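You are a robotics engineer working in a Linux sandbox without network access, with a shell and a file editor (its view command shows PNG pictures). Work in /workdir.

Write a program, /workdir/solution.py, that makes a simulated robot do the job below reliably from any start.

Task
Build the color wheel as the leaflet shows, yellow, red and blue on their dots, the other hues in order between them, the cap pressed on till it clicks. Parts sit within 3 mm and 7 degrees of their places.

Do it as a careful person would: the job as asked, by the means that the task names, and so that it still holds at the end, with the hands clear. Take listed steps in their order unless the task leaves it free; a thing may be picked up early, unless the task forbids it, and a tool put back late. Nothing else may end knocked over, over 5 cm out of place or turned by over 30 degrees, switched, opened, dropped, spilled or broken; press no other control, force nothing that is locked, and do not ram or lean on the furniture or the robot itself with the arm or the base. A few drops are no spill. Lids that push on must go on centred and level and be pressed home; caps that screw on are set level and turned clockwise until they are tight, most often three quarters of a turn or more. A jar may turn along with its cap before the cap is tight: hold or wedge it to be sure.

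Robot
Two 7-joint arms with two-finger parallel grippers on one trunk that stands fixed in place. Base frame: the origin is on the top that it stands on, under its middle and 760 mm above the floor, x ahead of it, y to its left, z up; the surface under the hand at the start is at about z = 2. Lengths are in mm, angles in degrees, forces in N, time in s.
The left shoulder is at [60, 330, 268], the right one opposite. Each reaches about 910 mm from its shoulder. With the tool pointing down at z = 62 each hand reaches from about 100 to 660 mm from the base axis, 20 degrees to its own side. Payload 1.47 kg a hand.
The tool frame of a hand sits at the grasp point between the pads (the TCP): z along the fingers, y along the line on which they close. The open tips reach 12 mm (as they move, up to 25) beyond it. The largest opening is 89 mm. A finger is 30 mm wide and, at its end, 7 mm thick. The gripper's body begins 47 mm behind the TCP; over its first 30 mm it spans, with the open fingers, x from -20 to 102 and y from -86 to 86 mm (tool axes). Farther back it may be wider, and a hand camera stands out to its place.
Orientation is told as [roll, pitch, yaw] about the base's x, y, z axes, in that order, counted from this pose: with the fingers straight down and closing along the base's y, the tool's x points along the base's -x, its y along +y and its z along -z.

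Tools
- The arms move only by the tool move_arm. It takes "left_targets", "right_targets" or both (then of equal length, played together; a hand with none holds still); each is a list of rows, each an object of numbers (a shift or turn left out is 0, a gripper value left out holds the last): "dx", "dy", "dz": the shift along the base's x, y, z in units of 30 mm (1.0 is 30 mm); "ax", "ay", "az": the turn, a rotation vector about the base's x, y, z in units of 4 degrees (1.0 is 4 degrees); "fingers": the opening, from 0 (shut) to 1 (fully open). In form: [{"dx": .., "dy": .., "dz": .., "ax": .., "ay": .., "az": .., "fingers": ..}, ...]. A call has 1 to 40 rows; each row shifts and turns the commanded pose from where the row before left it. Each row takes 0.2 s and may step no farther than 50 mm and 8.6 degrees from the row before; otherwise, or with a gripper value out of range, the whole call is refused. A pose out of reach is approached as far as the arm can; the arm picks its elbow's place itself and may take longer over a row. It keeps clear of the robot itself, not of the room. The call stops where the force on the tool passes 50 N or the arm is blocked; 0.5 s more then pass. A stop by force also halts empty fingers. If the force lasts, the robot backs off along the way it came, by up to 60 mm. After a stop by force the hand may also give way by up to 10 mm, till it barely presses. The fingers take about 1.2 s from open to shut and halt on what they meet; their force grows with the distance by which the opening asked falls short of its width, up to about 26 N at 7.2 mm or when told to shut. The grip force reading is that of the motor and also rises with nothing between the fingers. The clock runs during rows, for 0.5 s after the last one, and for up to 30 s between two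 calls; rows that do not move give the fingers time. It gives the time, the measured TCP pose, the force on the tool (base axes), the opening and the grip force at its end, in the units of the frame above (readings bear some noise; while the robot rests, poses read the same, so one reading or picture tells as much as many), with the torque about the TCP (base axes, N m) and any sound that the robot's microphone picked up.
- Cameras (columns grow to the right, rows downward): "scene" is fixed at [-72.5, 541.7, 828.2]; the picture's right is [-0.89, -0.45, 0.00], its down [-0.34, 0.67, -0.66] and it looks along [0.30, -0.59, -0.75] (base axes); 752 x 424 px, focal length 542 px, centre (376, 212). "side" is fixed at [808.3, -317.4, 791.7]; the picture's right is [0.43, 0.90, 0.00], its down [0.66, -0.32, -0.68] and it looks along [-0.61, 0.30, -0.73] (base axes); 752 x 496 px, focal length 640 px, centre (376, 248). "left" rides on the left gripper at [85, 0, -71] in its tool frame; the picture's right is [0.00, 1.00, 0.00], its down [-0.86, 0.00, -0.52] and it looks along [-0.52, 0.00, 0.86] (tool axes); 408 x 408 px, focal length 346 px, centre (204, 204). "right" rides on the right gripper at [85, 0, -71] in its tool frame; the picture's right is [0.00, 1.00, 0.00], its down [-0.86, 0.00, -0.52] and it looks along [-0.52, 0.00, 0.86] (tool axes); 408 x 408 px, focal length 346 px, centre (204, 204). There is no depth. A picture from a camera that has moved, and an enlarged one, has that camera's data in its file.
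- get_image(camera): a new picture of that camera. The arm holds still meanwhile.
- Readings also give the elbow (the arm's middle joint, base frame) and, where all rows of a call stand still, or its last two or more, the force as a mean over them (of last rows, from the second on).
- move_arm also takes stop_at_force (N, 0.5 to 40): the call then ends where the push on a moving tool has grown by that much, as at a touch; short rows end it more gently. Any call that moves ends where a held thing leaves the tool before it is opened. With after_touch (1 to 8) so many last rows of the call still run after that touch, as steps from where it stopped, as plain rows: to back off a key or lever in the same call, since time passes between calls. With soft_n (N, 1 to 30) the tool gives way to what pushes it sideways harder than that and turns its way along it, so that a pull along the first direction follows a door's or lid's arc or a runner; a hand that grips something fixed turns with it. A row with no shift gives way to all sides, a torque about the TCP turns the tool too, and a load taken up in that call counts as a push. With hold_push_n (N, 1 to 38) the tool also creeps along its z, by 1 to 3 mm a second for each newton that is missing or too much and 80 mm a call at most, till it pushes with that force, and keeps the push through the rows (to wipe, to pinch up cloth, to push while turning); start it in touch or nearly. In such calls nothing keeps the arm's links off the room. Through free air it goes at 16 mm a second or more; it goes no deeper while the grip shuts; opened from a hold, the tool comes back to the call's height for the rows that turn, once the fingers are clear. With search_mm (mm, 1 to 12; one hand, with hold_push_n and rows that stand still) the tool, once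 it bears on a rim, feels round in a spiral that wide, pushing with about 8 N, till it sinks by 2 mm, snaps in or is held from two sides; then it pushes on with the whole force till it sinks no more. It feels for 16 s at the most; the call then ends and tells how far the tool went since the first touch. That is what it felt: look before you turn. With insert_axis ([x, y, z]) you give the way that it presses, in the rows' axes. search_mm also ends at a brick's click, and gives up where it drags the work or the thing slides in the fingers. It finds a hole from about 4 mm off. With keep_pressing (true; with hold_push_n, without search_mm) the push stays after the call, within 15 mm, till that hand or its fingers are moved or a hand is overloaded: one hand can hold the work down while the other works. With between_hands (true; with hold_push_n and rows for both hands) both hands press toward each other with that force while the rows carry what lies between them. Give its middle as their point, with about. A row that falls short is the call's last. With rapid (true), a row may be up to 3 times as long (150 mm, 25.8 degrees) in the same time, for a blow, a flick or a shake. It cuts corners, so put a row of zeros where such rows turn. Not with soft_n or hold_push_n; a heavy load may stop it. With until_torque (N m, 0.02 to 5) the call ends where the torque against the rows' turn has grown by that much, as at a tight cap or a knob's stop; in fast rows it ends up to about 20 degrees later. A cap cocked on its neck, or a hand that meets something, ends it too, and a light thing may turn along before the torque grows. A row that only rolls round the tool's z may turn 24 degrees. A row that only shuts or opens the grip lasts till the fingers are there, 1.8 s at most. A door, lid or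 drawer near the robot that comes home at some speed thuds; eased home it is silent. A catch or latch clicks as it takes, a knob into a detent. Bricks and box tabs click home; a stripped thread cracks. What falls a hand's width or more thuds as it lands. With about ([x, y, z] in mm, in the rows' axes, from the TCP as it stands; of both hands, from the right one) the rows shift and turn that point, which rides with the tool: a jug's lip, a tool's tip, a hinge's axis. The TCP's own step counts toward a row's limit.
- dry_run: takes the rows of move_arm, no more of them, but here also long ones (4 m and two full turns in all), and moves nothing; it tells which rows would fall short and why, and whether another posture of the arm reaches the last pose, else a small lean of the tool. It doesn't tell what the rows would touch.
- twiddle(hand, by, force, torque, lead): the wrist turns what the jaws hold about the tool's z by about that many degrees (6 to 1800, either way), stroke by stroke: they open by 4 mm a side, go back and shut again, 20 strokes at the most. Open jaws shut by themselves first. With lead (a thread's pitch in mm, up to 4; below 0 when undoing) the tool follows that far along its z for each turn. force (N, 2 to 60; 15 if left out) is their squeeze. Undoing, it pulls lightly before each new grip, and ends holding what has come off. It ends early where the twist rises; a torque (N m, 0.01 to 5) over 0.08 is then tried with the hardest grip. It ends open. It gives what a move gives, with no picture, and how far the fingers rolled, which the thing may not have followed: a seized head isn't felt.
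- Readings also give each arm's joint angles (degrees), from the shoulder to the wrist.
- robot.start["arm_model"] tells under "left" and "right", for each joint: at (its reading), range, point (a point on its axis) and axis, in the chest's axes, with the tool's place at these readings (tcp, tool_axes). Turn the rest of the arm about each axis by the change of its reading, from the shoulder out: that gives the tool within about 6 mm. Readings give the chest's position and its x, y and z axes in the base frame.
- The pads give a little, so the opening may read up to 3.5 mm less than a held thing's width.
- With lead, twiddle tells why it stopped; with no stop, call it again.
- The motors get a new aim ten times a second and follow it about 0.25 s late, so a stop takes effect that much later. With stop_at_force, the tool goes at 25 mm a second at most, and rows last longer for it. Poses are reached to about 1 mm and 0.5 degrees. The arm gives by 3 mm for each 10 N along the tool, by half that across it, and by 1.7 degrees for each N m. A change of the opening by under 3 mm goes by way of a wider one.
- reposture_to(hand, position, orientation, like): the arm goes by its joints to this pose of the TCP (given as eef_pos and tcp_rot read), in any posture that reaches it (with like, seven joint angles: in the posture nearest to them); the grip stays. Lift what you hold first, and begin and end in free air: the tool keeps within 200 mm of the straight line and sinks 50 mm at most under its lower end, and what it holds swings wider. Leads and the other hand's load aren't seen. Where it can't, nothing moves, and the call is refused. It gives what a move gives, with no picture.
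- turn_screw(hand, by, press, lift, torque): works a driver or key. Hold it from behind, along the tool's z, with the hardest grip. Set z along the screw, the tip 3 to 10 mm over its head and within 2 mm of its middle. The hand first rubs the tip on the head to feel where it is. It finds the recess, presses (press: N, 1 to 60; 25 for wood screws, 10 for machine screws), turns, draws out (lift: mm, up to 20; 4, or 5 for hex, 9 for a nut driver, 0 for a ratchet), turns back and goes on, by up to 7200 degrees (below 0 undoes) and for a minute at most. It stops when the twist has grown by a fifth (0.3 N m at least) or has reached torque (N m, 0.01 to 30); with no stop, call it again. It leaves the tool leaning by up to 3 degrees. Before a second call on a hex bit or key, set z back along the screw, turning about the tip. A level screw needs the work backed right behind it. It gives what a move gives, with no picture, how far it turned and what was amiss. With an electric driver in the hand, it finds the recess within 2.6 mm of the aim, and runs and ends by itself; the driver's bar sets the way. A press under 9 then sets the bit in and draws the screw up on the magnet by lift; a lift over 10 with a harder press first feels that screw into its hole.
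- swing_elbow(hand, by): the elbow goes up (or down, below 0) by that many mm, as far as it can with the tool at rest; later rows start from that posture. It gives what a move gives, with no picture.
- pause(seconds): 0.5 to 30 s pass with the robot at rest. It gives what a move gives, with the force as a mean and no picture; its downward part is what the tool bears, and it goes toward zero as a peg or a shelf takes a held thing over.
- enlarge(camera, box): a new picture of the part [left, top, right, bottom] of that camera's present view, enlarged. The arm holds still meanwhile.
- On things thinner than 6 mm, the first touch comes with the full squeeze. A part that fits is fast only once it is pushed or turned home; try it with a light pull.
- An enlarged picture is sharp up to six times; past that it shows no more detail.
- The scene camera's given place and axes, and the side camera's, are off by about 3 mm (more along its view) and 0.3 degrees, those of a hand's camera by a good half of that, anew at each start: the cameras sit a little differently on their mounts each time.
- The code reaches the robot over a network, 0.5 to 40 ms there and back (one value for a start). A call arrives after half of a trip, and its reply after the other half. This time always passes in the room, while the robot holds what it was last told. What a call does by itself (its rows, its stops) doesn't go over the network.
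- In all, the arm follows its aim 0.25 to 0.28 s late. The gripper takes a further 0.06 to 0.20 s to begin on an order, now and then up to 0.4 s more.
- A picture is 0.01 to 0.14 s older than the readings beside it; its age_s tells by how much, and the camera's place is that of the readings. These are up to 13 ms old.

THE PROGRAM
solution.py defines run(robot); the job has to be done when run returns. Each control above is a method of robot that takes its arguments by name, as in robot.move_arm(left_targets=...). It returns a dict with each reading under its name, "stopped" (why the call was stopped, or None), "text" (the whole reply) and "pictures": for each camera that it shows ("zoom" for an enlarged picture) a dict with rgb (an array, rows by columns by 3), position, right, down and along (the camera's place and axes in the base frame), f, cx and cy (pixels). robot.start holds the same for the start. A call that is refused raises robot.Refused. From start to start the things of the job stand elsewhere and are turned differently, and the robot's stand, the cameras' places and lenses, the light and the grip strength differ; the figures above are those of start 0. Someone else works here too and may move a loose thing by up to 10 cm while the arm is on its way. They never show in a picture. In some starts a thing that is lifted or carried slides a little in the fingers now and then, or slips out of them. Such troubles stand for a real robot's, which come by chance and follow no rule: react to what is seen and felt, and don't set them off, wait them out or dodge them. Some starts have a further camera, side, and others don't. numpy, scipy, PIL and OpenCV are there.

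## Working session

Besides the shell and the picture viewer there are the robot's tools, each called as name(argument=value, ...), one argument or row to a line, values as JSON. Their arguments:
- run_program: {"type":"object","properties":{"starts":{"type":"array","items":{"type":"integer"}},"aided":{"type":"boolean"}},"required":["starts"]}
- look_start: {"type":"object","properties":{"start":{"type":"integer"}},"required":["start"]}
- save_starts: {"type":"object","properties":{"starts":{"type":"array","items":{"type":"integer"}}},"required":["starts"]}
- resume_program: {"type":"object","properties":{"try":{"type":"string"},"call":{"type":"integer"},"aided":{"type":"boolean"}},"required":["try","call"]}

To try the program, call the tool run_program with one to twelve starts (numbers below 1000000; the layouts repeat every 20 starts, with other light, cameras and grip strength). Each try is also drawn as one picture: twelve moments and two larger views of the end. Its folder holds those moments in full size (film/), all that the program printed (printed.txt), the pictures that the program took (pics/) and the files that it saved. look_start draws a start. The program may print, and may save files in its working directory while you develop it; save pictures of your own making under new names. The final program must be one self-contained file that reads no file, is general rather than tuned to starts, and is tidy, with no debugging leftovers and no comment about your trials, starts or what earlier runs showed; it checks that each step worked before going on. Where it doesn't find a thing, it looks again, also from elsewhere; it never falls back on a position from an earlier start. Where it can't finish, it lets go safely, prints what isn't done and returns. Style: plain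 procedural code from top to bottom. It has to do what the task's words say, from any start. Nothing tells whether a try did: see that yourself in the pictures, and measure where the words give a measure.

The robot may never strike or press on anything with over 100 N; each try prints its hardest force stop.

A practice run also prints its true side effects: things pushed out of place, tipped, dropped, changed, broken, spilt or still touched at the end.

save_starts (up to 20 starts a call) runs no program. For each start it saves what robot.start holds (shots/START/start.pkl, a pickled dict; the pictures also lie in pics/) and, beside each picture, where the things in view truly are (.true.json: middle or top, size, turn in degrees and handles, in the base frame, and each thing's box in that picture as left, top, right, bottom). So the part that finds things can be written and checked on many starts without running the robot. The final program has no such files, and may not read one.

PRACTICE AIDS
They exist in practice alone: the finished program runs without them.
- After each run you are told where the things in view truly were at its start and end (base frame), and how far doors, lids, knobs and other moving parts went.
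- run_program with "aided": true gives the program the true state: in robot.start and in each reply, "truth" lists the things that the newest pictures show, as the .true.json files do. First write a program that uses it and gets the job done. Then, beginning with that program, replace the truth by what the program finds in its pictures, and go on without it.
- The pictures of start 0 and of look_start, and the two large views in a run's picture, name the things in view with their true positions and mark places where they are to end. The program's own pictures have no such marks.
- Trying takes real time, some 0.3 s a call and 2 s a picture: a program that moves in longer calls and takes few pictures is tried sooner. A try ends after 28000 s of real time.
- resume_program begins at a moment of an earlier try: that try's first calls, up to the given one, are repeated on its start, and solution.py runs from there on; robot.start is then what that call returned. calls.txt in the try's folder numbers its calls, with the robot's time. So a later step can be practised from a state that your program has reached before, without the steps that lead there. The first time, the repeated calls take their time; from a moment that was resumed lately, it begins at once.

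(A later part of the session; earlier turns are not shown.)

```bash
cd /workdir && cat src/p2_vision.py src/p3_find.py
```

```text
# ---------------------------------------------------------------- fitting shapes to pictures

TABLE = 1.8
MOUNT = {'left': np.eye(4), 'right': np.eye(4)}


def make_view(picture, hand, tool, width):
    """A hand camera's picture, with the fingers that hide part of it."""
    u, _, v = np.linalg.svd(np.array([picture['right'], picture['down'], picture['along']], float).T)
    fingers = [box((-16.5, 16.5), (s * (width / 2 - .3), s * (width / 2 + 9)), (-20, fingertip(width) + 1))
               for s in (-1, 1)]
    fingers += [box((-15, 15), (s * width / 2, s * (width / 2 + out)), (-60, end))
                for s in (-1, 1) for out, end in ((15, fingertip(width) - 10), (52, fingertip(width) - 36))]
    view = {'rgb': cv2.GaussianBlur(picture['rgb'].astype(np.float32) / 255, (0, 0), .7), 'hand': hand,
            'camera': frame(u @ v, picture['position']), 'f': picture['f'],
            'centre': np.array([picture['cx'], picture['cy']]) - .5,
            'fingers': [moved_faces(tool, faces(f)) for f in fingers]}
    size = view['rgb'].shape[1::-1]
    grid = np.stack(np.meshgrid(*[(np.arange(68) + .5) * n / 68 - .5 for n in size]), -1).reshape(-1, 2)
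    hidden = crosses(np.tile(camera(view)[:3, 3], (len(grid), 1)), 300 * rays(view, grid), view['fingers'])
    view['clear'] = cv2.resize(1 - hidden.reshape(68, 68).astype(np.float32), size)
    return view


def fingertip(width):
    """How far the tips reach beyond the tool's point at this opening."""
    return np.interp(width, (0, 30, 50, 70, 89), (25, 25, 23, 19, 12))


def moved_faces(pose, planes):
    normals = planes[:, :3] @ pose[:3, :3].T
    return np.c_[normals, planes[:, 3] - normals @ pose[:3, 3]]


def camera(view):
    return view['camera'] @ MOUNT[view['hand']]


def project(view, points):
    """Pixels and depths of points."""
    local = place(inverse(camera(view)), points)
    depth = np.maximum(local[..., 2], 1e-3)
    return view['centre'] + view['f'] * local[..., :2] / depth[..., None], depth


def rays(view, pixels):
    flat = (np.asarray(pixels, float) - view['centre']) / view['f']
    return np.concatenate([flat, np.ones(flat.shape[:-1] + (1,))], -1) @ camera(view)[:3, :3].T


def in_picture(view, pixels, margin=0):
    return ((pixels >= margin) & (pixels <= np.array(view['rgb'].shape[1::-1]) - 1 - margin)).all(-1)


def pick(image, pixels):
    """The image's values at a two-dimensional array of pixels."""
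    return cv2.remap(image, pixels.astype(np.float32), None, cv2.INTER_LINEAR, borderMode=cv2.BORDER_REPLICATE)


def crosses(starts, steps, solids):
    """Which of the segments pass through one of the solids, given by their faces."""
    hit = np.zeros(len(starts), bool)
    for planes in solids:
        height, rate = starts @ planes[:, :3].T + planes[:, 3], steps @ planes[:, :3].T
        at = -height / np.where(rate == 0, 1e-12, rate)
        hit |= np.where(rate < 0, at, 0).max(1, initial=0) < np.where(rate >= 0, at, 1).min(1, initial=1)
    return hit


def likeness(paint, rgb):
    """From 0 to 1: how well colors match a paint (hue, its spread, least and most saturation)."""
    hue, spread, least, most = paint
    hsv = cv2.cvtColor(rgb, cv2.COLOR_RGB2HSV)
    off = np.abs((hsv[..., 0] - hue + 180) % 360 - 180)
    return (np.clip(2 - 1.5 * off / spread, 0, 1) * np.clip((hsv[..., 1] - least) / .1 + .5, 0, 1)
            * np.clip((most - hsv[..., 1]) / .1 + .5, 0, 1))


def visible_edges(view, form, pose, others=()):
    """The edge samples that a view shows: points, pieces of edge, outward directions, and which are outline."""
    point, piece, a, b = form['edges'].transpose(1, 0, 2)
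    eye = camera(view)[:3, 3]
    back = place(inverse(pose), [eye]) - point
    front_a, front_b = (a * back).sum(1) > 0, (b * back).sum(1) > 0
    contour = front_a != front_b
    keep = contour | (front_a & front_b & form['sharp'])
    keep &= in_picture(view, project(view, place(pose, point))[0], 4)
    point, piece, back, contour = point[keep], piece[keep], back[keep], contour[keep]
    outward = unit(np.cross(piece, back))
    outward *= np.where((outward * (a + b)[keep]).sum(1) < 0, -1, 1)[:, None]
    beside = point + .3 * outward * contour[:, None] + .3 * unit(back)
    world = place(pose, point)
    keep = ~crosses(beside, back, form['faces']) & ~crosses(world, eye - world, view['fingers'] + list(others))
    outline = contour & ~crosses(beside, -back, form['faces'])
    return world[keep], piece[keep] @ pose[:3, :3].T, outward[keep] @ pose[:3, :3].T, outline[keep]


def match_edges(view, form, pose, paint, reach, others=()):
    """Looks across each visible edge, up to reach mm, for the nearest clear step in color.

    Gives the points, their outward directions, the mm that they are off, the step's strength from 0 to 1,
    the length of edge that each stands for, and the size of a pixel there."""
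    point, piece, outward, outline = visible_edges(view, form, pose, others)
    if len(point) == 0:
        return None
    pixel, depth = project(view, point)
    grain = depth / view['f']
    span = np.maximum(reach, 2 * grain)
    steps = np.linspace(-1.5, 1.5, 37)
    across = project(view, point + outward)[0] - pixel
    line = pixel[:, None] + (span[:, None] * steps)[..., None] * across[:, None]
    lag = (np.maximum(grain, span / 12)[:, None] * across)[:, None]
    inner, outer = pick(view['rgb'], line - lag), pick(view['rgb'], line + lag)
    change = outer - inner
    change -= .55 * change.mean(2, keepdims=True)
    step = np.linalg.norm(change, axis=2) / ((inner + outer).mean((1, 2))[:, None] + .08)
    gate = np.ones_like(step)
    if paint:
        paint = (paint[0], 1.7 * paint[1], paint[2] - .05, paint[3])
        fits = likeness(paint, pick(view['rgb'], line - 2 * lag))
        gate = np.where(outline[:, None], fits * (1.05 - likeness(paint, pick(view['rgb'], line + 2 * lag))), .5 * fits)
    peak = (step >= np.roll(step, 1, 1)) & (step > np.roll(step, -1, 1)) & (np.abs(steps) < 1.4)
    strength = gate * step / (step + .03) * peak
    best, rows = (strength * np.sqrt(step) * np.exp(-steps ** 2)).argmax(1), np.arange(len(point))
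    left, middle, right = step[rows, best - 1], step[rows, best], step[rows, (best + 1) % 37]
    off = span * (steps[best] + np.clip((left - right) / (2 * (left + right - 2 * middle) - 1e-9), -1, 1) / 12)
    length = np.linalg.norm(np.cross(piece, unit(camera(view)[:3, 3] - point)), axis=1) * np.where(outline, 1, .5)
    return point, outward, off, strength[rows, best], length, grain


def edge_weights(match, reach):
    _, _, off, strength, length, grain = match
    noise = np.hypot(.15, .4 * grain)
    return strength * length / 6 / noise ** 2 / (1 + (off / np.maximum(reach / 2, 1.5 * noise)) ** 2) ** 2


def slopes(match, axes):
    """How far each edge moves outward per mm along and per degree about the axes."""
    point, outward = match[:2]
    return np.c_[outward @ axes[:3, :3], np.radians(np.cross(point - axes[:3, 3], outward)) @ axes[:3, :3]]


def fit(views, form, pose, paint, play, reaches=(4, 3, 2, 1.5, 1, .7, .7), others=(), axes=None):
    """Moves a shape till its edges meet those in the views. play: how far it may be off, along and about the axes.

    Gives the pose and the share of its visible edges that the views bear out."""
    axes = pose if axes is None else axes
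    stiffness, moved, local = np.diag(1 / np.array(play, float) ** 2), np.zeros(6), inverse(axes) @ pose
    share = 0
    for reach in reaches:
        normal, pull, found, total = stiffness.copy(), -stiffness @ moved, 0, 1e-9
        for view in views:
            match = match_edges(view, form, pose, paint, reach, others)
            if match:
                _, _, off, strength, length, grain = match
                slope = slopes(match, axes @ shift(*moved[:3]))
                weighted = slope.T * edge_weights(match, reach)
                normal, pull = normal + weighted @ slope, pull + weighted @ off
                found += (length * np.minimum(1, 1.5 * strength) * np.exp(-(off / np.hypot(.6, grain)) ** 2)).sum()
                total += length.sum()
        step = np.linalg.solve(normal, pull)
        moved = twist(shift(*(moved[:3] + step[:3])) @ turn(*step[3:]) @ turn(*moved[3:]))
        pose, share = axes @ untwist(moved) @ local, found / total
    return pose, share


def calibrate(views, pose):
    """Fits the base and the small errors of both cameras' mounts together."""
    stiffness = np.diag(1 / np.r_[[20, 20, 1, 2, 2, 20], np.tile([1.7, 1.7, 1.7, .15, .15, .15], 2)] ** 2)
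    moved = np.r_[0, 0, pose[2, 3] - TABLE, 0, 0, 0, twist(MOUNT['left']), twist(MOUNT['right'])]
    for reach in (5, 4, 3, 3, 2, 2, 1.5, 1, 1, .7, .7):
        normal, pull = stiffness.copy(), -stiffness @ moved
        for view in views:
            match = match_edges(view, BASE, pose, None, reach)
            if match:
                slope, first = np.zeros((len(match[0]), 18)), 6 if view['hand'] == 'left' else 12
                slope[:, :6], slope[:, first:first + 6] = slopes(match, pose), -slopes(match, camera(view))
                weighted = .15 * slope.T * edge_weights(match, reach)
                normal, pull = normal + weighted @ slope, pull + weighted @ match[2]
        step = np.linalg.solve(normal, pull)
        moved += step
        pose, MOUNT['left'], MOUNT['right'] = pose @ untwist(step[:6]), untwist(moved[6:12]), untwist(moved[12:])
    return pose


# ---------------------------------------------------------------- finding things

NEAR, FAR, SIDE = 70, 470, 700


def on_level(view, pixels, z):
    eye, ray = camera(view)[:3, 3], rays(view, pixels)
    return eye + ray * ((z - eye[2]) / np.minimum(ray[..., 2:], -1e-3))


def sees(view, point, radius):
    """Whether a level disc lies in the picture and clear of the fingers."""
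    pixels = project(view, point + np.c_[circle(radius, 8), np.zeros(8)])[0]
    return in_picture(view, pixels, 2).all() and pick(view['clear'], pixels[None]).min() > .5


def find_base(views, others=()):
    """The base, from its dots or the pieces on them; None if it is not in the views."""
    cell = 2.5
    grid = np.stack(np.meshgrid(np.arange(NEAR, FAR, cell), np.arange(-SIDE, SIDE, cell), 23, indexing='ij'), -1)[:, :, 0]
    maps, count = 0, 1e-3
    for view in views:
        pixels = project(view, grid)[0]
        seen = in_picture(view, pixels) * pick(view['clear'], pixels)
        colors = pick(view['rgb'], pixels)
        maps = maps + seen * np.array([likeness(PAINTS[hue], colors) for hue in ('yellow', 'blue', 'red')])
        count = count + seen
    maps = [cv2.GaussianBlur(m, (0, 0), 2) + .03 for m in maps / count]
    guesses = []
    for yaw in range(0, 360, 4):
        score = np.prod([np.roll(m, -np.round(r * way / cell).astype(int), (0, 1))
                         for m, way in zip(maps, circle(1, 3, yaw)) for r in (INNER, OUTER)], 0)
        guesses.append((score.max(), yaw, *grid.reshape(-1, 3)[score.argmax(), :2]))
    _, yaw, x, y = max(guesses)
    views = [view for view in views if sees(view, (x, y, 23), 25)]
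    pose, share = fit(views, BASE, shift(x, y, TABLE) @ turn(z=yaw), None, (20, 20, 2, 1, 1, 10),
                      (8, 6, 5, 4, 3, 2, 2, 1.5), others)
    return pose if share > .25 else None


def presence(view, part):
    """From 0 to 1 for each pixel: how much it looks like the part."""
    if part['paint']:
        return likeness(part['paint'], view['rgb'])
    if 'ground' not in view:
        small = cv2.resize((255 * view['rgb']).astype(np.uint8), None, fx=.25, fy=.25, interpolation=cv2.INTER_AREA)
        across = 60 * view['f'] / max(camera(view)[2, 3], 100)
        ground = cv2.medianBlur(small, min(int(across / 8) * 2 + 1, 99))
        view['ground'] = cv2.resize(ground, view['rgb'].shape[1::-1]).mean(2) / 255 + .01
    ratio, grey = view['rgb'].mean(2) / view['ground'], likeness((0, 999, -1, .27), view['rgb'])
    return grey * np.clip(((ratio - 1.15) if part['kind'] == 'cap' else (.78 - ratio)) / .1 + .5, 0, 1)


def blobs(view, part):
    """Patches of about the part's size and color: where each lies, its outline, and whether it is cut off."""
    least, most, thin = {'center': (700, 4200, 12), 'collar': (120, 800, 8), 'cap': (60, 550, 6),
                         'pointer': (300, 1800, 3)}.get(part['kind'], (350, 2000, 10))
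    mask = ((presence(view, part) > .5) & (view['clear'] > .5)).astype(np.uint8)
    grain = np.linalg.norm(on_level(view, view['centre'], 18) - camera(view)[:3, 3]) / view['f']
    brush = cv2.getStructuringElement(cv2.MORPH_ELLIPSE, (int(thin / grain / 2) * 2 + 1,) * 2)
    mask = cv2.morphologyEx(mask, cv2.MORPH_CLOSE, np.ones((3, 3), np.uint8))
    filled = mask.copy()
    for contour in cv2.findContours(mask, cv2.RETR_CCOMP, cv2.CHAIN_APPROX_SIMPLE)[0]:
        if part['kind'] == 'collar' and cv2.contourArea(contour) * grain ** 2 < 250:
            cv2.fillPoly(filled, [contour], 1)
    mask = filled & cv2.dilate(cv2.morphologyEx(filled, cv2.MORPH_OPEN, brush), brush)
    border = cv2.erode((view['clear'] > .5).astype(np.uint8), np.ones((5, 5), np.uint8), borderValue=0) == 0
    found = []
    for contour in cv2.findContours(mask, cv2.RETR_EXTERNAL, cv2.CHAIN_APPROX_NONE)[0]:
        outline, moments = contour[:, 0], cv2.moments(contour)
        if moments['m00'] > 8:
            point = on_level(view, np.array([moments['m10'], moments['m01']]) / moments['m00'], 18)
            area = moments['m00'] * (project(view, [point])[1][0] / view['f']) ** 2
            if least < area < most and NEAR < point[0] < FAR and abs(point[1]) < SIDE:
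                found.append({'view': view, 'point': point, 'outline': outline,
                              'cut': border[outline[:, 1], outline[:, 0]].any()})
    return found


def attitudes():
    """Ways in which a part may lie, in classes from flat to upside down."""
    classes = [[(0, 0)], [(t, a) for t in (13, 26, 40) for a in range(0, 360, 30)],
               [(t, a) for t in (65, 90) for a in range(0, 360, 30)],
               [(t, a) for t in (115, 140) for a in range(0, 360, 30)] + [(180, 0)]]
    return [(Rotation.from_euler('z', [[yaw] for yaw in range(0, 360, 8) for _ in tilts], degrees=True)
             * Rotation.from_euler('zxz', [(-a, t, a) for t, a in tilts] * 45, degrees=True)).as_matrix()
            for tilts in classes]


ATTITUDES = attitudes()


def guesses_from(group, form):
    """For each class of attitude, the poses whose outlines best touch those of the blobs."""
    normals, offsets = [], []
    for blob in group:
        view, ways = blob['view'], circle(1, 20)
        ends = blob['outline'][(blob['outline'] @ ways.T).argmax(0)] + .5 * ways
        normal = unit(np.cross(rays(view, ends + ways[:, ::-1] * (-1, 1)), rays(view, ends)))
        normals.append(normal)
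        offsets.append(normal @ camera(view)[:3, 3])
    normals, offsets = np.concatenate(normals + [[(0, 0, -1)]]), np.concatenate(offsets + [[-6]])
    weights = np.r_[np.ones(len(offsets) - 1), .3]
    guesses = []
    for rank, turns in enumerate(ATTITUDES):
        reach = np.concatenate([((normals @ some) @ form['corners'].T).max(2) for some in np.array_split(turns, 15)])
        origin = np.linalg.lstsq(normals * weights[:, None], ((offsets - reach) * weights).T, rcond=None)[0].T
        miss = (offsets - reach - origin @ normals.T)[:, :-1]
        cost = np.log1p(((miss - np.clip(np.median(miss, 1, keepdims=True), -1, 1)) / 1.5) ** 2).mean(1)
        for _ in range(2 if rank < 2 else 1):
            best = cost.argmin()
            guesses.append((cost[best] + .04 * rank, frame(turns[best], origin[best])))
            cost = np.where((turns * turns[best]).sum((1, 2)) > 2.5, 9, cost)
    return sorted(guesses, key=lambda guess: guess[0])


def middle(part, pose=None):
    return place(part['pose'] if pose is None else pose, [(0, 0, part['shape']['corners'][:, 2].max() / 2)])[0]


def lowest(part, pose):
    return place(pose, part['shape']['corners'])[:, 2].min()


def settle(views, part, pose, reaches=(3, 2, 1.5, 1, .7, .7), others=()):
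    """Fits a part at rest; one that is nearly level is taken to lie flat."""
    axes = frame(origin=middle(part, pose))
    pose, share = fit(views, part['shape'], pose, part['paint'], (15, 15, 5, 10, 10, 20), reaches, others, axes)
    if tilt(pose) < 8:
        level = frame(Rotation.align_vectors([(0, 0, 1)], [pose[:3, 2]])[0].as_matrix() @ pose[:3, :3], pose[:3, 3])
        level, as_good = fit(views, part['shape'], level, part['paint'], (15, 15, 5, .2, .2, 20), reaches[-3:], others)
        if as_good > share - .03:
            return level, as_good
    return pose, share


def sightings(views, part, near=None, within=np.inf, others=()):
    """Where the part may be in the views: (how well it fits, pose, views that show it), the best first."""
    left = [blob for view in views for blob in blobs(view, part)
            if near is None or np.linalg.norm(blob['point'][:2] - near[:2]) < within]
    found = []
    while left:
        seed = min(left, key=lambda blob: blob['cut'])
        close = [np.linalg.norm(blob['point'] - seed['point']) < 20 for blob in left]
        group, left = list(itertools.compress(left, close)), [b for b, c in zip(left, close) if not c]
        group = [blob for blob in group if not blob['cut']] or group
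        showing = [view for view in views if sees(view, seed['point'], 8)]
        if len(showing) < 2 or 3 * len(group) < len(showing):
            continue
        guesses = guesses_from(group, part['shape'])
        tried = []
        for cost, guess in guesses:
            if cost < guesses[0][0] + (.25 if part['paint'] else 1):
                pose, share = settle(showing, part, guess, (4, 3, 2, 1.5, 1), others)
                if -5 < lowest(part, pose) < 45:
                    tried.append((share - .06 * (tilt(pose) > 8) - .04 * (tilt(pose) > 55), pose, showing))
        found += sorted(tried, key=lambda one: -one[0])[:1]
    return sorted(found, key=lambda one: -one[0])
```

```bash
cd /workdir && cat src/p4_arm.py src/p5_job.py
```

```text
# ---------------------------------------------------------------- the arms

DOWN = frame(np.diag([-1., 1., -1.]))
LENS = frame(np.array([(0, 1, 0), (-.8554, 0, -.518), (-.518, 0, .8554)]).T, (85, 0, -71))
SIDES = {'left': 1, 'right': -1}
ROBOT = {}


class Stuck(Exception):
    """The job cannot go on."""


def call(control, **arguments):
    """Uses one of the robot's controls and keeps its readings."""
    reply = getattr(ROBOT['link'], control)(**arguments)
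    if 'left_eef_pos' in reply:
        ROBOT['now'] = reply
    return reply


def reading(hand, name):
    return np.array(ROBOT['now'][f'{hand}_{name}'], float)


def tool(hand):
    axes = Rotation.from_euler('xyz', reading(hand, 'tcp_rot'), degrees=True).as_matrix()
    return frame(axes, reading(hand, 'eef_pos')) @ DOWN


def shoulder(hand):
    return ROBOT['chest'] + ROBOT['arms'][hand]['point'][0]


def forward(hand, angles):
    """Tool poses, joint points and joint axes for rows of joint angles."""
    arm = ROBOT['arms'][hand]
    axes, origin = np.tile(np.eye(3), (len(angles), 1, 1)), np.tile(ROBOT['chest'], (len(angles), 1))
    points, pivots = [], []
    for point, axis, change in zip(np.array(arm['point']), unit(np.array(arm['axis'])), (angles - arm['at']).T):
        points.append(axes @ point + origin)
        pivots.append(axes @ axis)
        axes = axes @ Rotation.from_rotvec(change[:, None] * axis, degrees=True).as_matrix()
        origin = points[-1] - axes @ point
    poses = np.tile(np.eye(4), (len(angles), 1, 1))
    poses[:, :3, :3], poses[:, :3, 3] = axes @ np.array(arm['tool_axes']).T, axes @ arm['tcp'] + origin
    return poses, np.stack(points, 1), np.stack(pivots, 1)


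def postures(hand, poses):
    """Joint angles for tool poses, with the elbow up, and the degrees left before the arm is cramped."""
    wrist = poses[:, :3, 3] - 245 * poses[:, :3, 2] - shoulder(hand)
    angles = np.tile([0., -10, 0, 135, 0, 55, 0], (len(poses), 1))
    angles[:, 0] = np.degrees(np.arctan2(wrist[:, 1], wrist[:, 0])) * np.sign(ROBOT['arms'][hand]['axis'][0][2])
    reached, _, pivots = forward(hand, angles)
    have, want = reached[:, :3, 0], poses[:, :3, 0]
    angles[:, 6] = np.degrees(np.arctan2((np.cross(have, want) * pivots[:, 6]).sum(1), (have * want).sum(1)))
    free = [0, 1, 3, 4, 5, 6]
    for _ in range(12):
        reached, points, pivots = forward(hand, angles)
        swing = Rotation.from_matrix(poses[:, :3, :3] @ reached[:, :3, :3].transpose(0, 2, 1)).as_rotvec()
        miss = np.c_[poses[:, :3, 3] - reached[:, :3, 3], 200 * swing]
        rates = np.concatenate([np.cross(pivots, reached[:, None, :3, 3] - points), 200 * pivots], 2)[:, free]
        step = np.degrees(np.linalg.solve(rates @ rates.transpose(0, 2, 1) + 30 * np.eye(6), rates @ miss[..., None]))[..., 0]
        angles[:, free] += step * np.minimum(1, 25 / (np.abs(step).max(1, keepdims=True) + 1e-9))
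    angles[:, 6] = (angles[:, 6] + 180) % 360 - 180
    least, most = np.array([(-110, 110), (-80, 100), (-99, 99), (40, 176), (-100, 100), (15, 150), (-155, 155)]).T
    slack = np.minimum(angles - least, most - angles).min(1)
    return angles, np.where(np.linalg.norm(miss, axis=1) < 1, slack, -99)


def rows_along(start, poses, stride=45, swing=8.3, fingers=None):
    """The rows of move_arm that lead through the poses."""
    rows = []
    for pose in poses:
        move = pose[:3, 3] - start[:3, 3]
        spin = Rotation.from_matrix(pose[:3, :3] @ start[:3, :3].T).as_rotvec(degrees=True)
        count = int(max(np.linalg.norm(move) / stride, np.linalg.norm(spin) / swing)) + 1
        rows += [dict(zip(('dx', 'dy', 'dz', 'ax', 'ay', 'az'), map(float, np.r_[move / 30, spin / 4] / count)))] * count
        start = pose
    return rows if fingers is None else [dict(row, fingers=fingers / 89) for row in rows]


def drive(hand, poses, stride=45, fingers=None, rest=2, **options):
    """Moves a hand through the poses and lets it come to rest. Gives why it was stopped, or None."""
    rows = rows_along(tool(hand), poses, stride, fingers=fingers) + [{'dx': 0.}] * rest
    for first in range(0, len(rows), 40):
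        stopped = call('move_arm', **{hand + '_targets': rows[first:first + 40]}, **options)['stopped']
        if stopped:
            return stopped
    return None


def set_fingers(hand, width):
    call('move_arm', **{hand + '_targets': [{'fingers': width / 89}, {'dx': 0.}]})
    return float(reading(hand, 'width'))


def take_view(hand, target=None, radius=None):
    """A picture from a hand's camera, if asked enlarged round a point."""
    if target is None:
        picture = call('get_image', camera=hand)['pictures'][hand]
    else:
        whole = ROBOT['link'].start['pictures'][hand]
        x, y, depth = place(inverse(tool(hand) @ LENS @ MOUNT[hand]), [target])[0]
        size = whole['rgb'].shape[0]
        half = int(np.clip(radius * whole['f'] / depth, size / 10, size / 2))
        u, v = np.clip(whole['f'] * np.array([x, y]) / depth + (whole['cx'], whole['cy']), half, size - half).astype(int).tolist()
        picture = call('enlarge', camera=hand, box=[u - half, v - half, u + half, v + half])['pictures']['zoom']
    return make_view(picture, hand, tool(hand), float(reading(hand, 'width')))


# ---------------------------------------------------------------- keeping clear of things

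CELL, MAP_CORNER, MAP_SIZE = 1.5, np.array([-150., -900.]), (640, 1200)
TRAY = 10.5
WORLD = {}


def map_cells():
    return MAP_CORNER + CELL * np.stack(np.indices(MAP_SIZE), -1)


def cell_of(points):
    index = np.clip(np.round((points[..., :2] - MAP_CORNER) / CELL).astype(int), 0, np.array(MAP_SIZE) - 1)
    return index[..., 0], index[..., 1]


def stamp(heights, corners):
    """Raises a height map to the top of a convex solid."""
    planes = faces(corners)
    (i0, i1), (j0, j1) = cell_of(np.array([corners.min(0), corners.max(0)]))
    cells = MAP_CORNER + CELL * (np.stack(np.indices((i1 - i0 + 1, j1 - j0 + 1)), -1) + (i0, j0))
    z = -(cells @ planes[:, :2].T + planes[:, 3]) / np.where(planes[:, 2] == 0, 1e-6, planes[:, 2])
    top, bottom = z[..., planes[:, 2] >= 0].min(-1), z[..., planes[:, 2] < 0].max(-1)
    patch = heights[i0:i1 + 1, j0:j1 + 1]
    patch[:] = np.maximum(patch, np.where(top >= bottom, top, 0))


def bare_room():
    """The height map before anything is seen: tray level, and the robot's own columns."""
    heights, cells = np.full(MAP_SIZE, TRAY, np.float32), map_cells()
    heights[np.linalg.norm(cells, axis=2) < 75] = 900
    for hand in SIDES:
        distance = np.linalg.norm(cells - shoulder(hand)[:2], axis=2)
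        heights[distance < 80], heights[distance < 60] = 15, 380
    return heights


def obstacles(without=None):
    """Height maps of all that is known but one part: as it is for the fingers, widened for the rest of the hand."""
    heights = WORLD['room'].copy()
    if without is not None and without.get('floor') is not None:
        heights[without['floor']] = lowest(without, without['pose'])
    if WORLD['base'] is not None:
        for corners in [solid(RIM_OUTLINE, (0, 0), (RIM, 0))] + BASE['solids']:
            stamp(heights, place(WORLD['base'], corners))
    for part in WORLD['parts']:
        if part is not without and part['pose'] is not None:
            for corners in part['shape']['solids']:
                stamp(heights, place(part['pose'], corners))
    return [cv2.dilate(heights, cv2.getStructuringElement(cv2.MORPH_ELLIPSE, (n, n))) for n in (3, 13)]


def shell(xs, ys, zs, spacing):
    """Points all over a box."""
    lines = [np.linspace(a, b, int(np.ceil(abs(b - a) / spacing)) + 1) for a, b in (xs, ys, zs)]
    points = np.array(list(itertools.product(*lines)))
    return points[((points == points.min(0)) | (points == points.max(0))).any(1)]


BULK = np.concatenate([shell((-37, 37), (-53, 53), (-160, -45), 16), shell((72, 111), (-15, 15), (-97, -64), 14),
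                       shell((35, 80), (-15, 15), (-125, -90), 16), shell((-60, -33), (-22, 22), (-118, -80), 16),
                       solid(circle(46, 12), *[(z, 0) for z in range(-300, -160, 20)])])


def finger_points(width):
    tip, half = fingertip(width), width / 2
    one = np.concatenate([shell((-15.5, 15.5), (half, half + 7), (tip - 21, tip), 4),
                          shell((-10, 10), (half + 7, half + 13), (tip - 40, tip - 12), 6),
                          shell((-14, 14), (half, half + 50), (-55, tip - 40), 7)])
    return np.concatenate([one, one * (1, -1, 1)])


def clearance(maps, poses, width, load=None):
    """For each tool pose, the least height of the hand and its load above the maps."""
    def above(heights, points):
        points = place(poses, points)
        return (points[..., 2] - heights[cell_of(points)]).min(1)

    gap = np.minimum(above(maps[0], finger_points(width)), above(maps[1], BULK) - 6)
    return gap if load is None else np.minimum(gap, above(maps[0], load))


def forearm_clearance(maps, hand, angles):
    points = forward(hand, angles)[1]
    line = points[:, 3:4] + np.linspace(0, 1, 8)[:, None] * (points[:, 5:6] - points[:, 3:4])
    line = line[:, :, None] + 60 * np.array([(0, 0, -1), (.7, 0, -.7), (1, 0, 0)])
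    heights = maps[1][cell_of(line)]
    return (line[..., 2] - np.where(heights > 370, 0, heights)).min((1, 2))


def route(hand, start, goal, maps, width, load=None):
    """A free way between two tool poses, as low and as straight as may be; None if there is none."""
    first, last = postures(hand, np.array([start, goal]))[0]
    if np.allclose(start, tool(hand)):
        now = reading(hand, 'joint angles')
        first[6] += 360 * np.round((now[6] - first[6]) / 360)
    count = int(max(np.abs(last - first).max() / 7, np.linalg.norm(goal[:3, 3] - start[:3, 3]) / 30)) + 1
    part = np.linspace(0, 1, count + 1)[:, None]
    swung = forward(hand, first + part * (last - first))[0]
    swung[0], swung[-1] = start, goal
    straight = start[:3, 3] + part * (goal[:3, 3] - start[:3, 3])
    at_ends = min(8, clearance(maps, np.array([start, goal]), width, load).min() - .5)
    for lift, bend in itertools.product((0, 25, 60, 120, 200, 280), (.5, 0, 1)):
        poses = swung.copy()
        poses[:, :3, 3] = straight + (bend, bend, 0) * (swung[:, :3, 3] - straight)
        if lift:
            poses[:, 2, 3] = np.maximum(poses[:, 2, 3], min(start[2, 3], goal[2, 3]) + lift)
            poses = np.concatenate([[start], poses, [goal]])
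        fine = np.concatenate([poses[:-1] * (1 - t) + poses[1:] * t for t in (.2, .4, .6, .8, 1)])
        if clearance(maps, fine, width, load).min() >= at_ends:
            angles, slack = postures(hand, poses)
            if slack[1:].min() > min(-3, slack[0]) - 2 and forearm_clearance(maps, hand, angles).min() > 0:
                return poses[1:]
    return None


def arrived(hand, goal):
    off = twist(inverse(goal) @ tool(hand))
    return np.linalg.norm(off[:3]) < 6 and np.linalg.norm(off[3:]) < 3


def travel(hand, goal, maps, fingers=None, load=None):
    """Takes a hand to a pose by a free way. Gives whether it got there."""
    width = fingers or float(reading(hand, 'width'))
    for _ in range(2):
        poses = route(hand, tool(hand), goal, maps, width, load)
        if poses is None or drive(hand, poses, 45, fingers):
            return False
        if arrived(hand, goal):
            return True
        call('swing_elbow', hand=hand, by=300)
    return False


def park(hand):
    """Lifts a hand and takes it out to its own side, clear of the work and of the other arm."""
    spot = shoulder(hand) * (1, 1, 0) + (190, 230 * SIDES[hand], 300)
    if np.linalg.norm(tool(hand)[:3, 3] - spot) < 20:
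        return True
    poses = np.array([shift(*spot) @ turn(z=yaw) @ DOWN for yaw in range(0, 360, 20)])
    roll = postures(hand, poses)[0][:, 6]
    order = np.abs(roll - np.clip(reading(hand, 'joint angles')[6], -100, 100)).argsort()
    return any(travel(hand, pose, obstacles()) for pose in poses[order[:3]])


def make_room(hand):
    if not park('left' if hand == 'right' else 'right'):
        raise Stuck('the other arm could not be moved out of the way')


def look(hand, point, distance, unlike=(), radius=None, slants=(0, 15, 31, 45)):
    """A view of a point, from a side that differs from the views given; None if there is no such place."""
    poses = np.array([turn(z=yaw) @ turn(y=31.2 - slant) @ DOWN for yaw in range(0, 360, 15) for slant in slants])
    sight = (poses @ LENS)[:, :3, 2]
    poses[:, :3, 3] = point - distance * sight - (poses @ LENS)[:, :3, 3]
    make_room(hand)
    maps = obstacles()
    angles, slack = postures(hand, poses)
    cost = np.abs(angles - reading(hand, 'joint angles')) @ (1, 1, 0, 1, 1, 1, .4) + 4 * np.maximum(25 - slack, 0)
    for view in unlike:
        apart = np.degrees(np.arccos(np.clip(sight @ unit(point - camera(view)[:3, 3]), -1, 1)))
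        cost += 12 * np.maximum(35 - apart, 0)
    usable = np.nonzero((slack > 5) & (clearance(maps, poses, 89) > 25))[0]
    for index in usable[cost[usable].argsort()][:5]:
        if travel(hand, poses[index], maps, 89):
            return take_view(hand, point if radius else None, radius)
    return None


# ---------------------------------------------------------------- getting to know the table

def slope_beyond(foot):
    """The heights to keep above for a leaflet that leans back from this x."""
    return np.clip(1.9 * (map_cells()[..., 0] - foot), 0, 290).astype(np.float32)


def sweep(hand, spots, distance, unlike=()):
    """Two views of each spot."""
    views = []
    for spot in spots:
        pair = []
        for slants in ((0, 10), (20, 31)):
            view = look(hand, np.array(spot, float), distance, list(unlike) + pair, slants=slants)
            pair += [view] if view else []
        views += pair
    return views


def survey(distance=390):
    return [view for hand in ('right', 'left')
            for view in sweep(hand, [(255, y * SIDES[hand], 10) for y in (460, 265, 70)], distance)]


def study_base(far_views):
    """Looks closely at the base with both hands, which also sets their cameras right."""
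    views = []
    for hand in ('left', 'right'):
        own = []
        for slants in ((0, 10), (45, 55), (15, 31)):
            view = look(hand, place(WORLD['base'], [(0, 0, RIM)])[0], 215, own, slants=slants)
            own += [view] if view else []
        views += own
    WORLD['base'] = calibrate(views + far_views, WORLD['base'])


def begin(robot):
    ROBOT.update(link=robot, now=robot.start, arms=robot.start['arm_model'],
                 chest=np.array(robot.start['chest position'], float))
    WORLD.update(base=None, parts=kit(), room=np.maximum(bare_room(), np.maximum(slope_beyond(350), 45)))
    for hand in SIDES:
        drive(hand, [shift(z=max(0, 350 - tool(hand)[2, 3])) @ tool(hand)], rest=0)
```

```bash
cd /workdir && cat build.py dbg.py x1.py dev.py lg.sh t10.py t9.py
```

```text
import glob,sys
s=''.join(open(f).read() for f in sorted(glob.glob('/workdir/src/p*.py'))).rstrip()+'\n'
for f in sys.argv[1:]: s+=open(f).read()
open('/workdir/solution.py','w').write(s); compile(s,'s','exec'); print(len(s.split('\n')),'lines')

# ======== development only
import pickle as _pk, time as _time, functools as _ft
np.set_printoptions(suppress=True,linewidth=250,precision=1)
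_N={'v':0,'c':0}; _LOG=open('log.txt','w')
def _log(*a):
    print('[%d %.0f]'%(_N['c'],ROBOT['now']['t'] if 'now' in ROBOT else 0),*a,file=_LOG,flush=True)
_call=call
def call(control,**k):
    r=_call(control,**k)
    if control!='dry_run': _N['c']+=1
    if r.get('truth'): _N['truth']=r['truth']
    odd=[l[:150] for l in r['text'].split('\n') if any(w in l for w in ('reach','sound','heard','short','click','thud','search','sank','sunk'))]
    if r.get('stopped') or odd: _log('   !',control,r.get('stopped'),odd)
    return r
_mv=make_view
def make_view(picture,hand,tl,width):
    v=_mv(picture,hand,tl,width); _N['v']+=1; v['id']=_N['v']
    p=dict(picture,hand=hand,tool=tl,width=width,truth=_N.get('truth'),mount=dict(MOUNT),call=_N['c'],base=WORLD.get('base'),poses={q['name']:q['pose'] for q in WORLD['parts']})
    _pk.dump(p,open('v%03d.pkl'%_N['v'],'wb')); return v
def _wrap(name,fmt):
    if name not in globals(): return
    f=globals()[name]
    @_ft.wraps(f)
    def g(*a,**k):
        t=_time.process_time(); r=f(*a,**k); s=fmt(r,*a,**k)
        if s is not None: _log(name,s,'(%.1fs)'%(_time.process_time()-t) if _time.process_time()-t>1 else '')
        return r
    globals()[name]=g
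def _p(T): return None if T is None else '%s y%.1f t%.1f'%(T[:3,3].round(1),np.degrees(np.arctan2(T[1,0],T[0,0])),tilt(T))
_wrap('travel',lambda r,h,goal,*a,**k: None if r and abs(reading(h,'joint angles')[2])<50 else '%s %s to %s at %s q %s want %s'%(h,r,_p(goal),_p(tool(h)),reading(h,'joint angles').round(),postures(h,goal[None])[0][0].round()))
_wrap('look',lambda r,h,P,d,*a,**k: '%s %s %s -> %s'%(h,np.round(P),d,r and r['id']))
_wrap('calibrate',lambda r,v,p:'%s share %.2f L %s R %s'%(_p(r),fit(v,BASE,r,None,[.1]*6,(1,))[1],twist(MOUNT['left']).round(2),twist(MOUNT['right']).round(2)))
def run(robot):
    begin(robot); V=survey(); WORLD['base']=find_base(V); _log(_p(WORLD['base'])); study_base(V)
    tr={t['name']:t for t in robot.start['truth']}
    ys=np.median([t['centre'][1] for n,t in tr.items() if 'tile' in n]) -590
    sweep('right',[(240,ys-20,15)],260)
import pickle,glob,time,sys,os
_src=''.join(open(f).read() for f in sorted(glob.glob('/workdir/src/p*.py')))
exec(compile(_src,'solution','exec'))
np.set_printoptions(suppress=True,linewidth=200,precision=2)
def lv(f,hand=None):
    p=pickle.load(open(f+'.pkl','rb'))
    if 'tool' not in p: p['tool']=frame(Rotation.from_euler('xyz',p['rot'],degrees=True).as_matrix()@np.diag([-1.,1,-1]),p['tcp'])
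    v=make_view(p,p.get('hand',hand),p['tool'],p['width']); v['p']=p; v['name']=f; return v
def draw(view,items,zoom=1,crop=None,others=()):
    im=np.ascontiguousarray((255*np.clip(view['rgb'],0,1)**.7).astype(np.uint8)[:,:,::-1]); o=np.zeros(2)
    if crop is not None:
        c,d=project(view,[crop[0]]); h=max(8,int(crop[1]*view['f']/d[0])); o=c[0].round()-h; zoom=crop[2]/(2*h)
        im=cv2.warpAffine(im,np.array([[zoom,0,(-o[0]+.5)*zoom-.5],[0,zoom,(-o[1]+.5)*zoom-.5]]),(crop[2],crop[2]),flags=cv2.INTER_CUBIC)
    elif zoom!=1: im=cv2.resize(im,None,fx=zoom,fy=zoom,interpolation=cv2.INTER_CUBIC)
    for form,pose in items:
        P,_,_,ol=visible_edges(view,form,pose,others)
        for u,k in zip(project(view,P)[0],ol): cv2.circle(im,tuple((((u-o+.5)*zoom-.5)*8).round().astype(int)),7,(255,255,255) if k else (255,255,0),-1,cv2.LINE_AA,3)
    return im
def tile_up(ims,cols,out='/workdir/v/a.png'):
    H=max(i.shape[0] for i in ims);W_=max(i.shape[1] for i in ims); m=np.zeros((-(-len(ims)//cols)*H,cols*W_,3),np.uint8)
    for k,i in enumerate(ims): m[k//cols*H:k//cols*H+i.shape[0],k%cols*W_:k%cols*W_+i.shape[1]]=i
    cv2.imwrite(out,m)
def label(im,s): cv2.putText(im,str(s),(3,13),0,.42,(0,255,255),1); return im
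def true_pose(t): return shift(t['centre'][0],t['centre'][1],t['centre'][2]-t['size'][2]/2)@turn(z=t['yaw']+90)
def lrun(d,ids=None):
    fs=sorted(glob.glob(d+'/v[0-9]*.pkl')); last=pickle.load(open(fs[-1],'rb')); MOUNT.update(last['mount'])
    return [lv(f[:-4]) for f in fs if ids is None or int(f[-7:-4]) in ids]
# lg.sh runprefix [n] : odd lines of each log
for d in runs/$1*; do echo "== $d $(tail -1 $d/calls.txt | cut -c1-20) $(tail -2 $d/printed.txt | cut -c1-200)"; grep -v "^\[[0-9 ]*\] look" $d/log.txt | cut -c1-${3:-200} | head -${2:-5}; done
from dev import *
ims=[]
for s in (14,17,19,2,15,7,12):
    V=lrun('runs/012_start%d'%s)[:12]
    grid=np.stack(np.meshgrid(np.arange(470,70,-2.),np.arange(700,-700,-2.),10,indexing='ij'),-1)[:,:,0]
    st=[];rough=[]
    for v in V:
        px=project(v,grid)[0]; seen=in_picture(v,px,2)&(pick(v['clear'],px)>.9); c=pick(v['rgb'],px); c[~seen]=np.nan; st.append(c)
        L=np.log(v['rgb']+.05); r=np.abs(L-cv2.GaussianBlur(L,(0,0),2.5)).mean(2); r=pick(cv2.GaussianBlur(r,(0,0),2),px); r[~seen]=np.nan; rough.append(r)
    import warnings; warnings.simplefilter('ignore')
    m=np.nan_to_num(np.nanmedian(st,0)); r=np.nan_to_num(np.nanmin(rough,0),nan=1)
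    ch=m/(m.sum(2,keepdims=True)+1e-6)
    ims+=[label(np.ascontiguousarray((255*np.clip(m,0,1)**.7).astype(np.uint8)[:,:,::-1]),s),cv2.cvtColor(np.clip(r*255/.02,0,255).astype(np.uint8),cv2.COLOR_GRAY2BGR)]
tile_up(ims,2)
from t7 import *
cal=pickle.load(open('v/cal.pkl','rb')); ims=[]
for s in map(int,sys.argv[1:]):
    d=rundir(s); MOUNT.update(cal[s][0]); t0=time.time()
    V=[lv(d+n) for n in SV]; tr={t['name']:t for v in V for t in v['p']['truth']}; line=[]; sh=[]; sec=[]
    for part in kit():
        f=sightings(V,part)
        if not f: line.append(part['name']+' NONE'); continue
        sc,pose,vs=f[0]; sh.append(sc); sec.append(f[1][0] if len(f)>1 else 0)
        if part['name'] in tr:
            t=tr[part['name']]; e=middle(part,pose)-t['centre']; dy=(np.degrees(np.arctan2(pose[1,0],pose[0,0]))-t['yaw']-90+180)%360-180
            if np.abs(e).max()>2.5 or abs(dy)>(4 if t['tilt']<5 else 12) or abs(tilt(pose)-t['tilt'])>6 or sc<.45: line.append(f"{part['name']} {sc:.2f} e{e.round(1)} yaw{dy:.0f} tilt {tilt(pose):.0f}/{t['tilt']} n{len(vs)}")
        else:
            ims.append(label(draw(vs[0],[(part['shape'],pose)],crop=(middle(part,pose),65 if part['kind']=='pointer' else 25,130)),f'{s} {sc:.2f} {sec[-1]:.2f} t{tilt(pose):.0f}'))
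    print(s,f'{time.time()-t0:.0f}s min {min(sh):.2f} 2nd {max(sec):.2f}',line,flush=True)
tile_up(ims,12,'v/a%s.png'%sys.argv[1])
```

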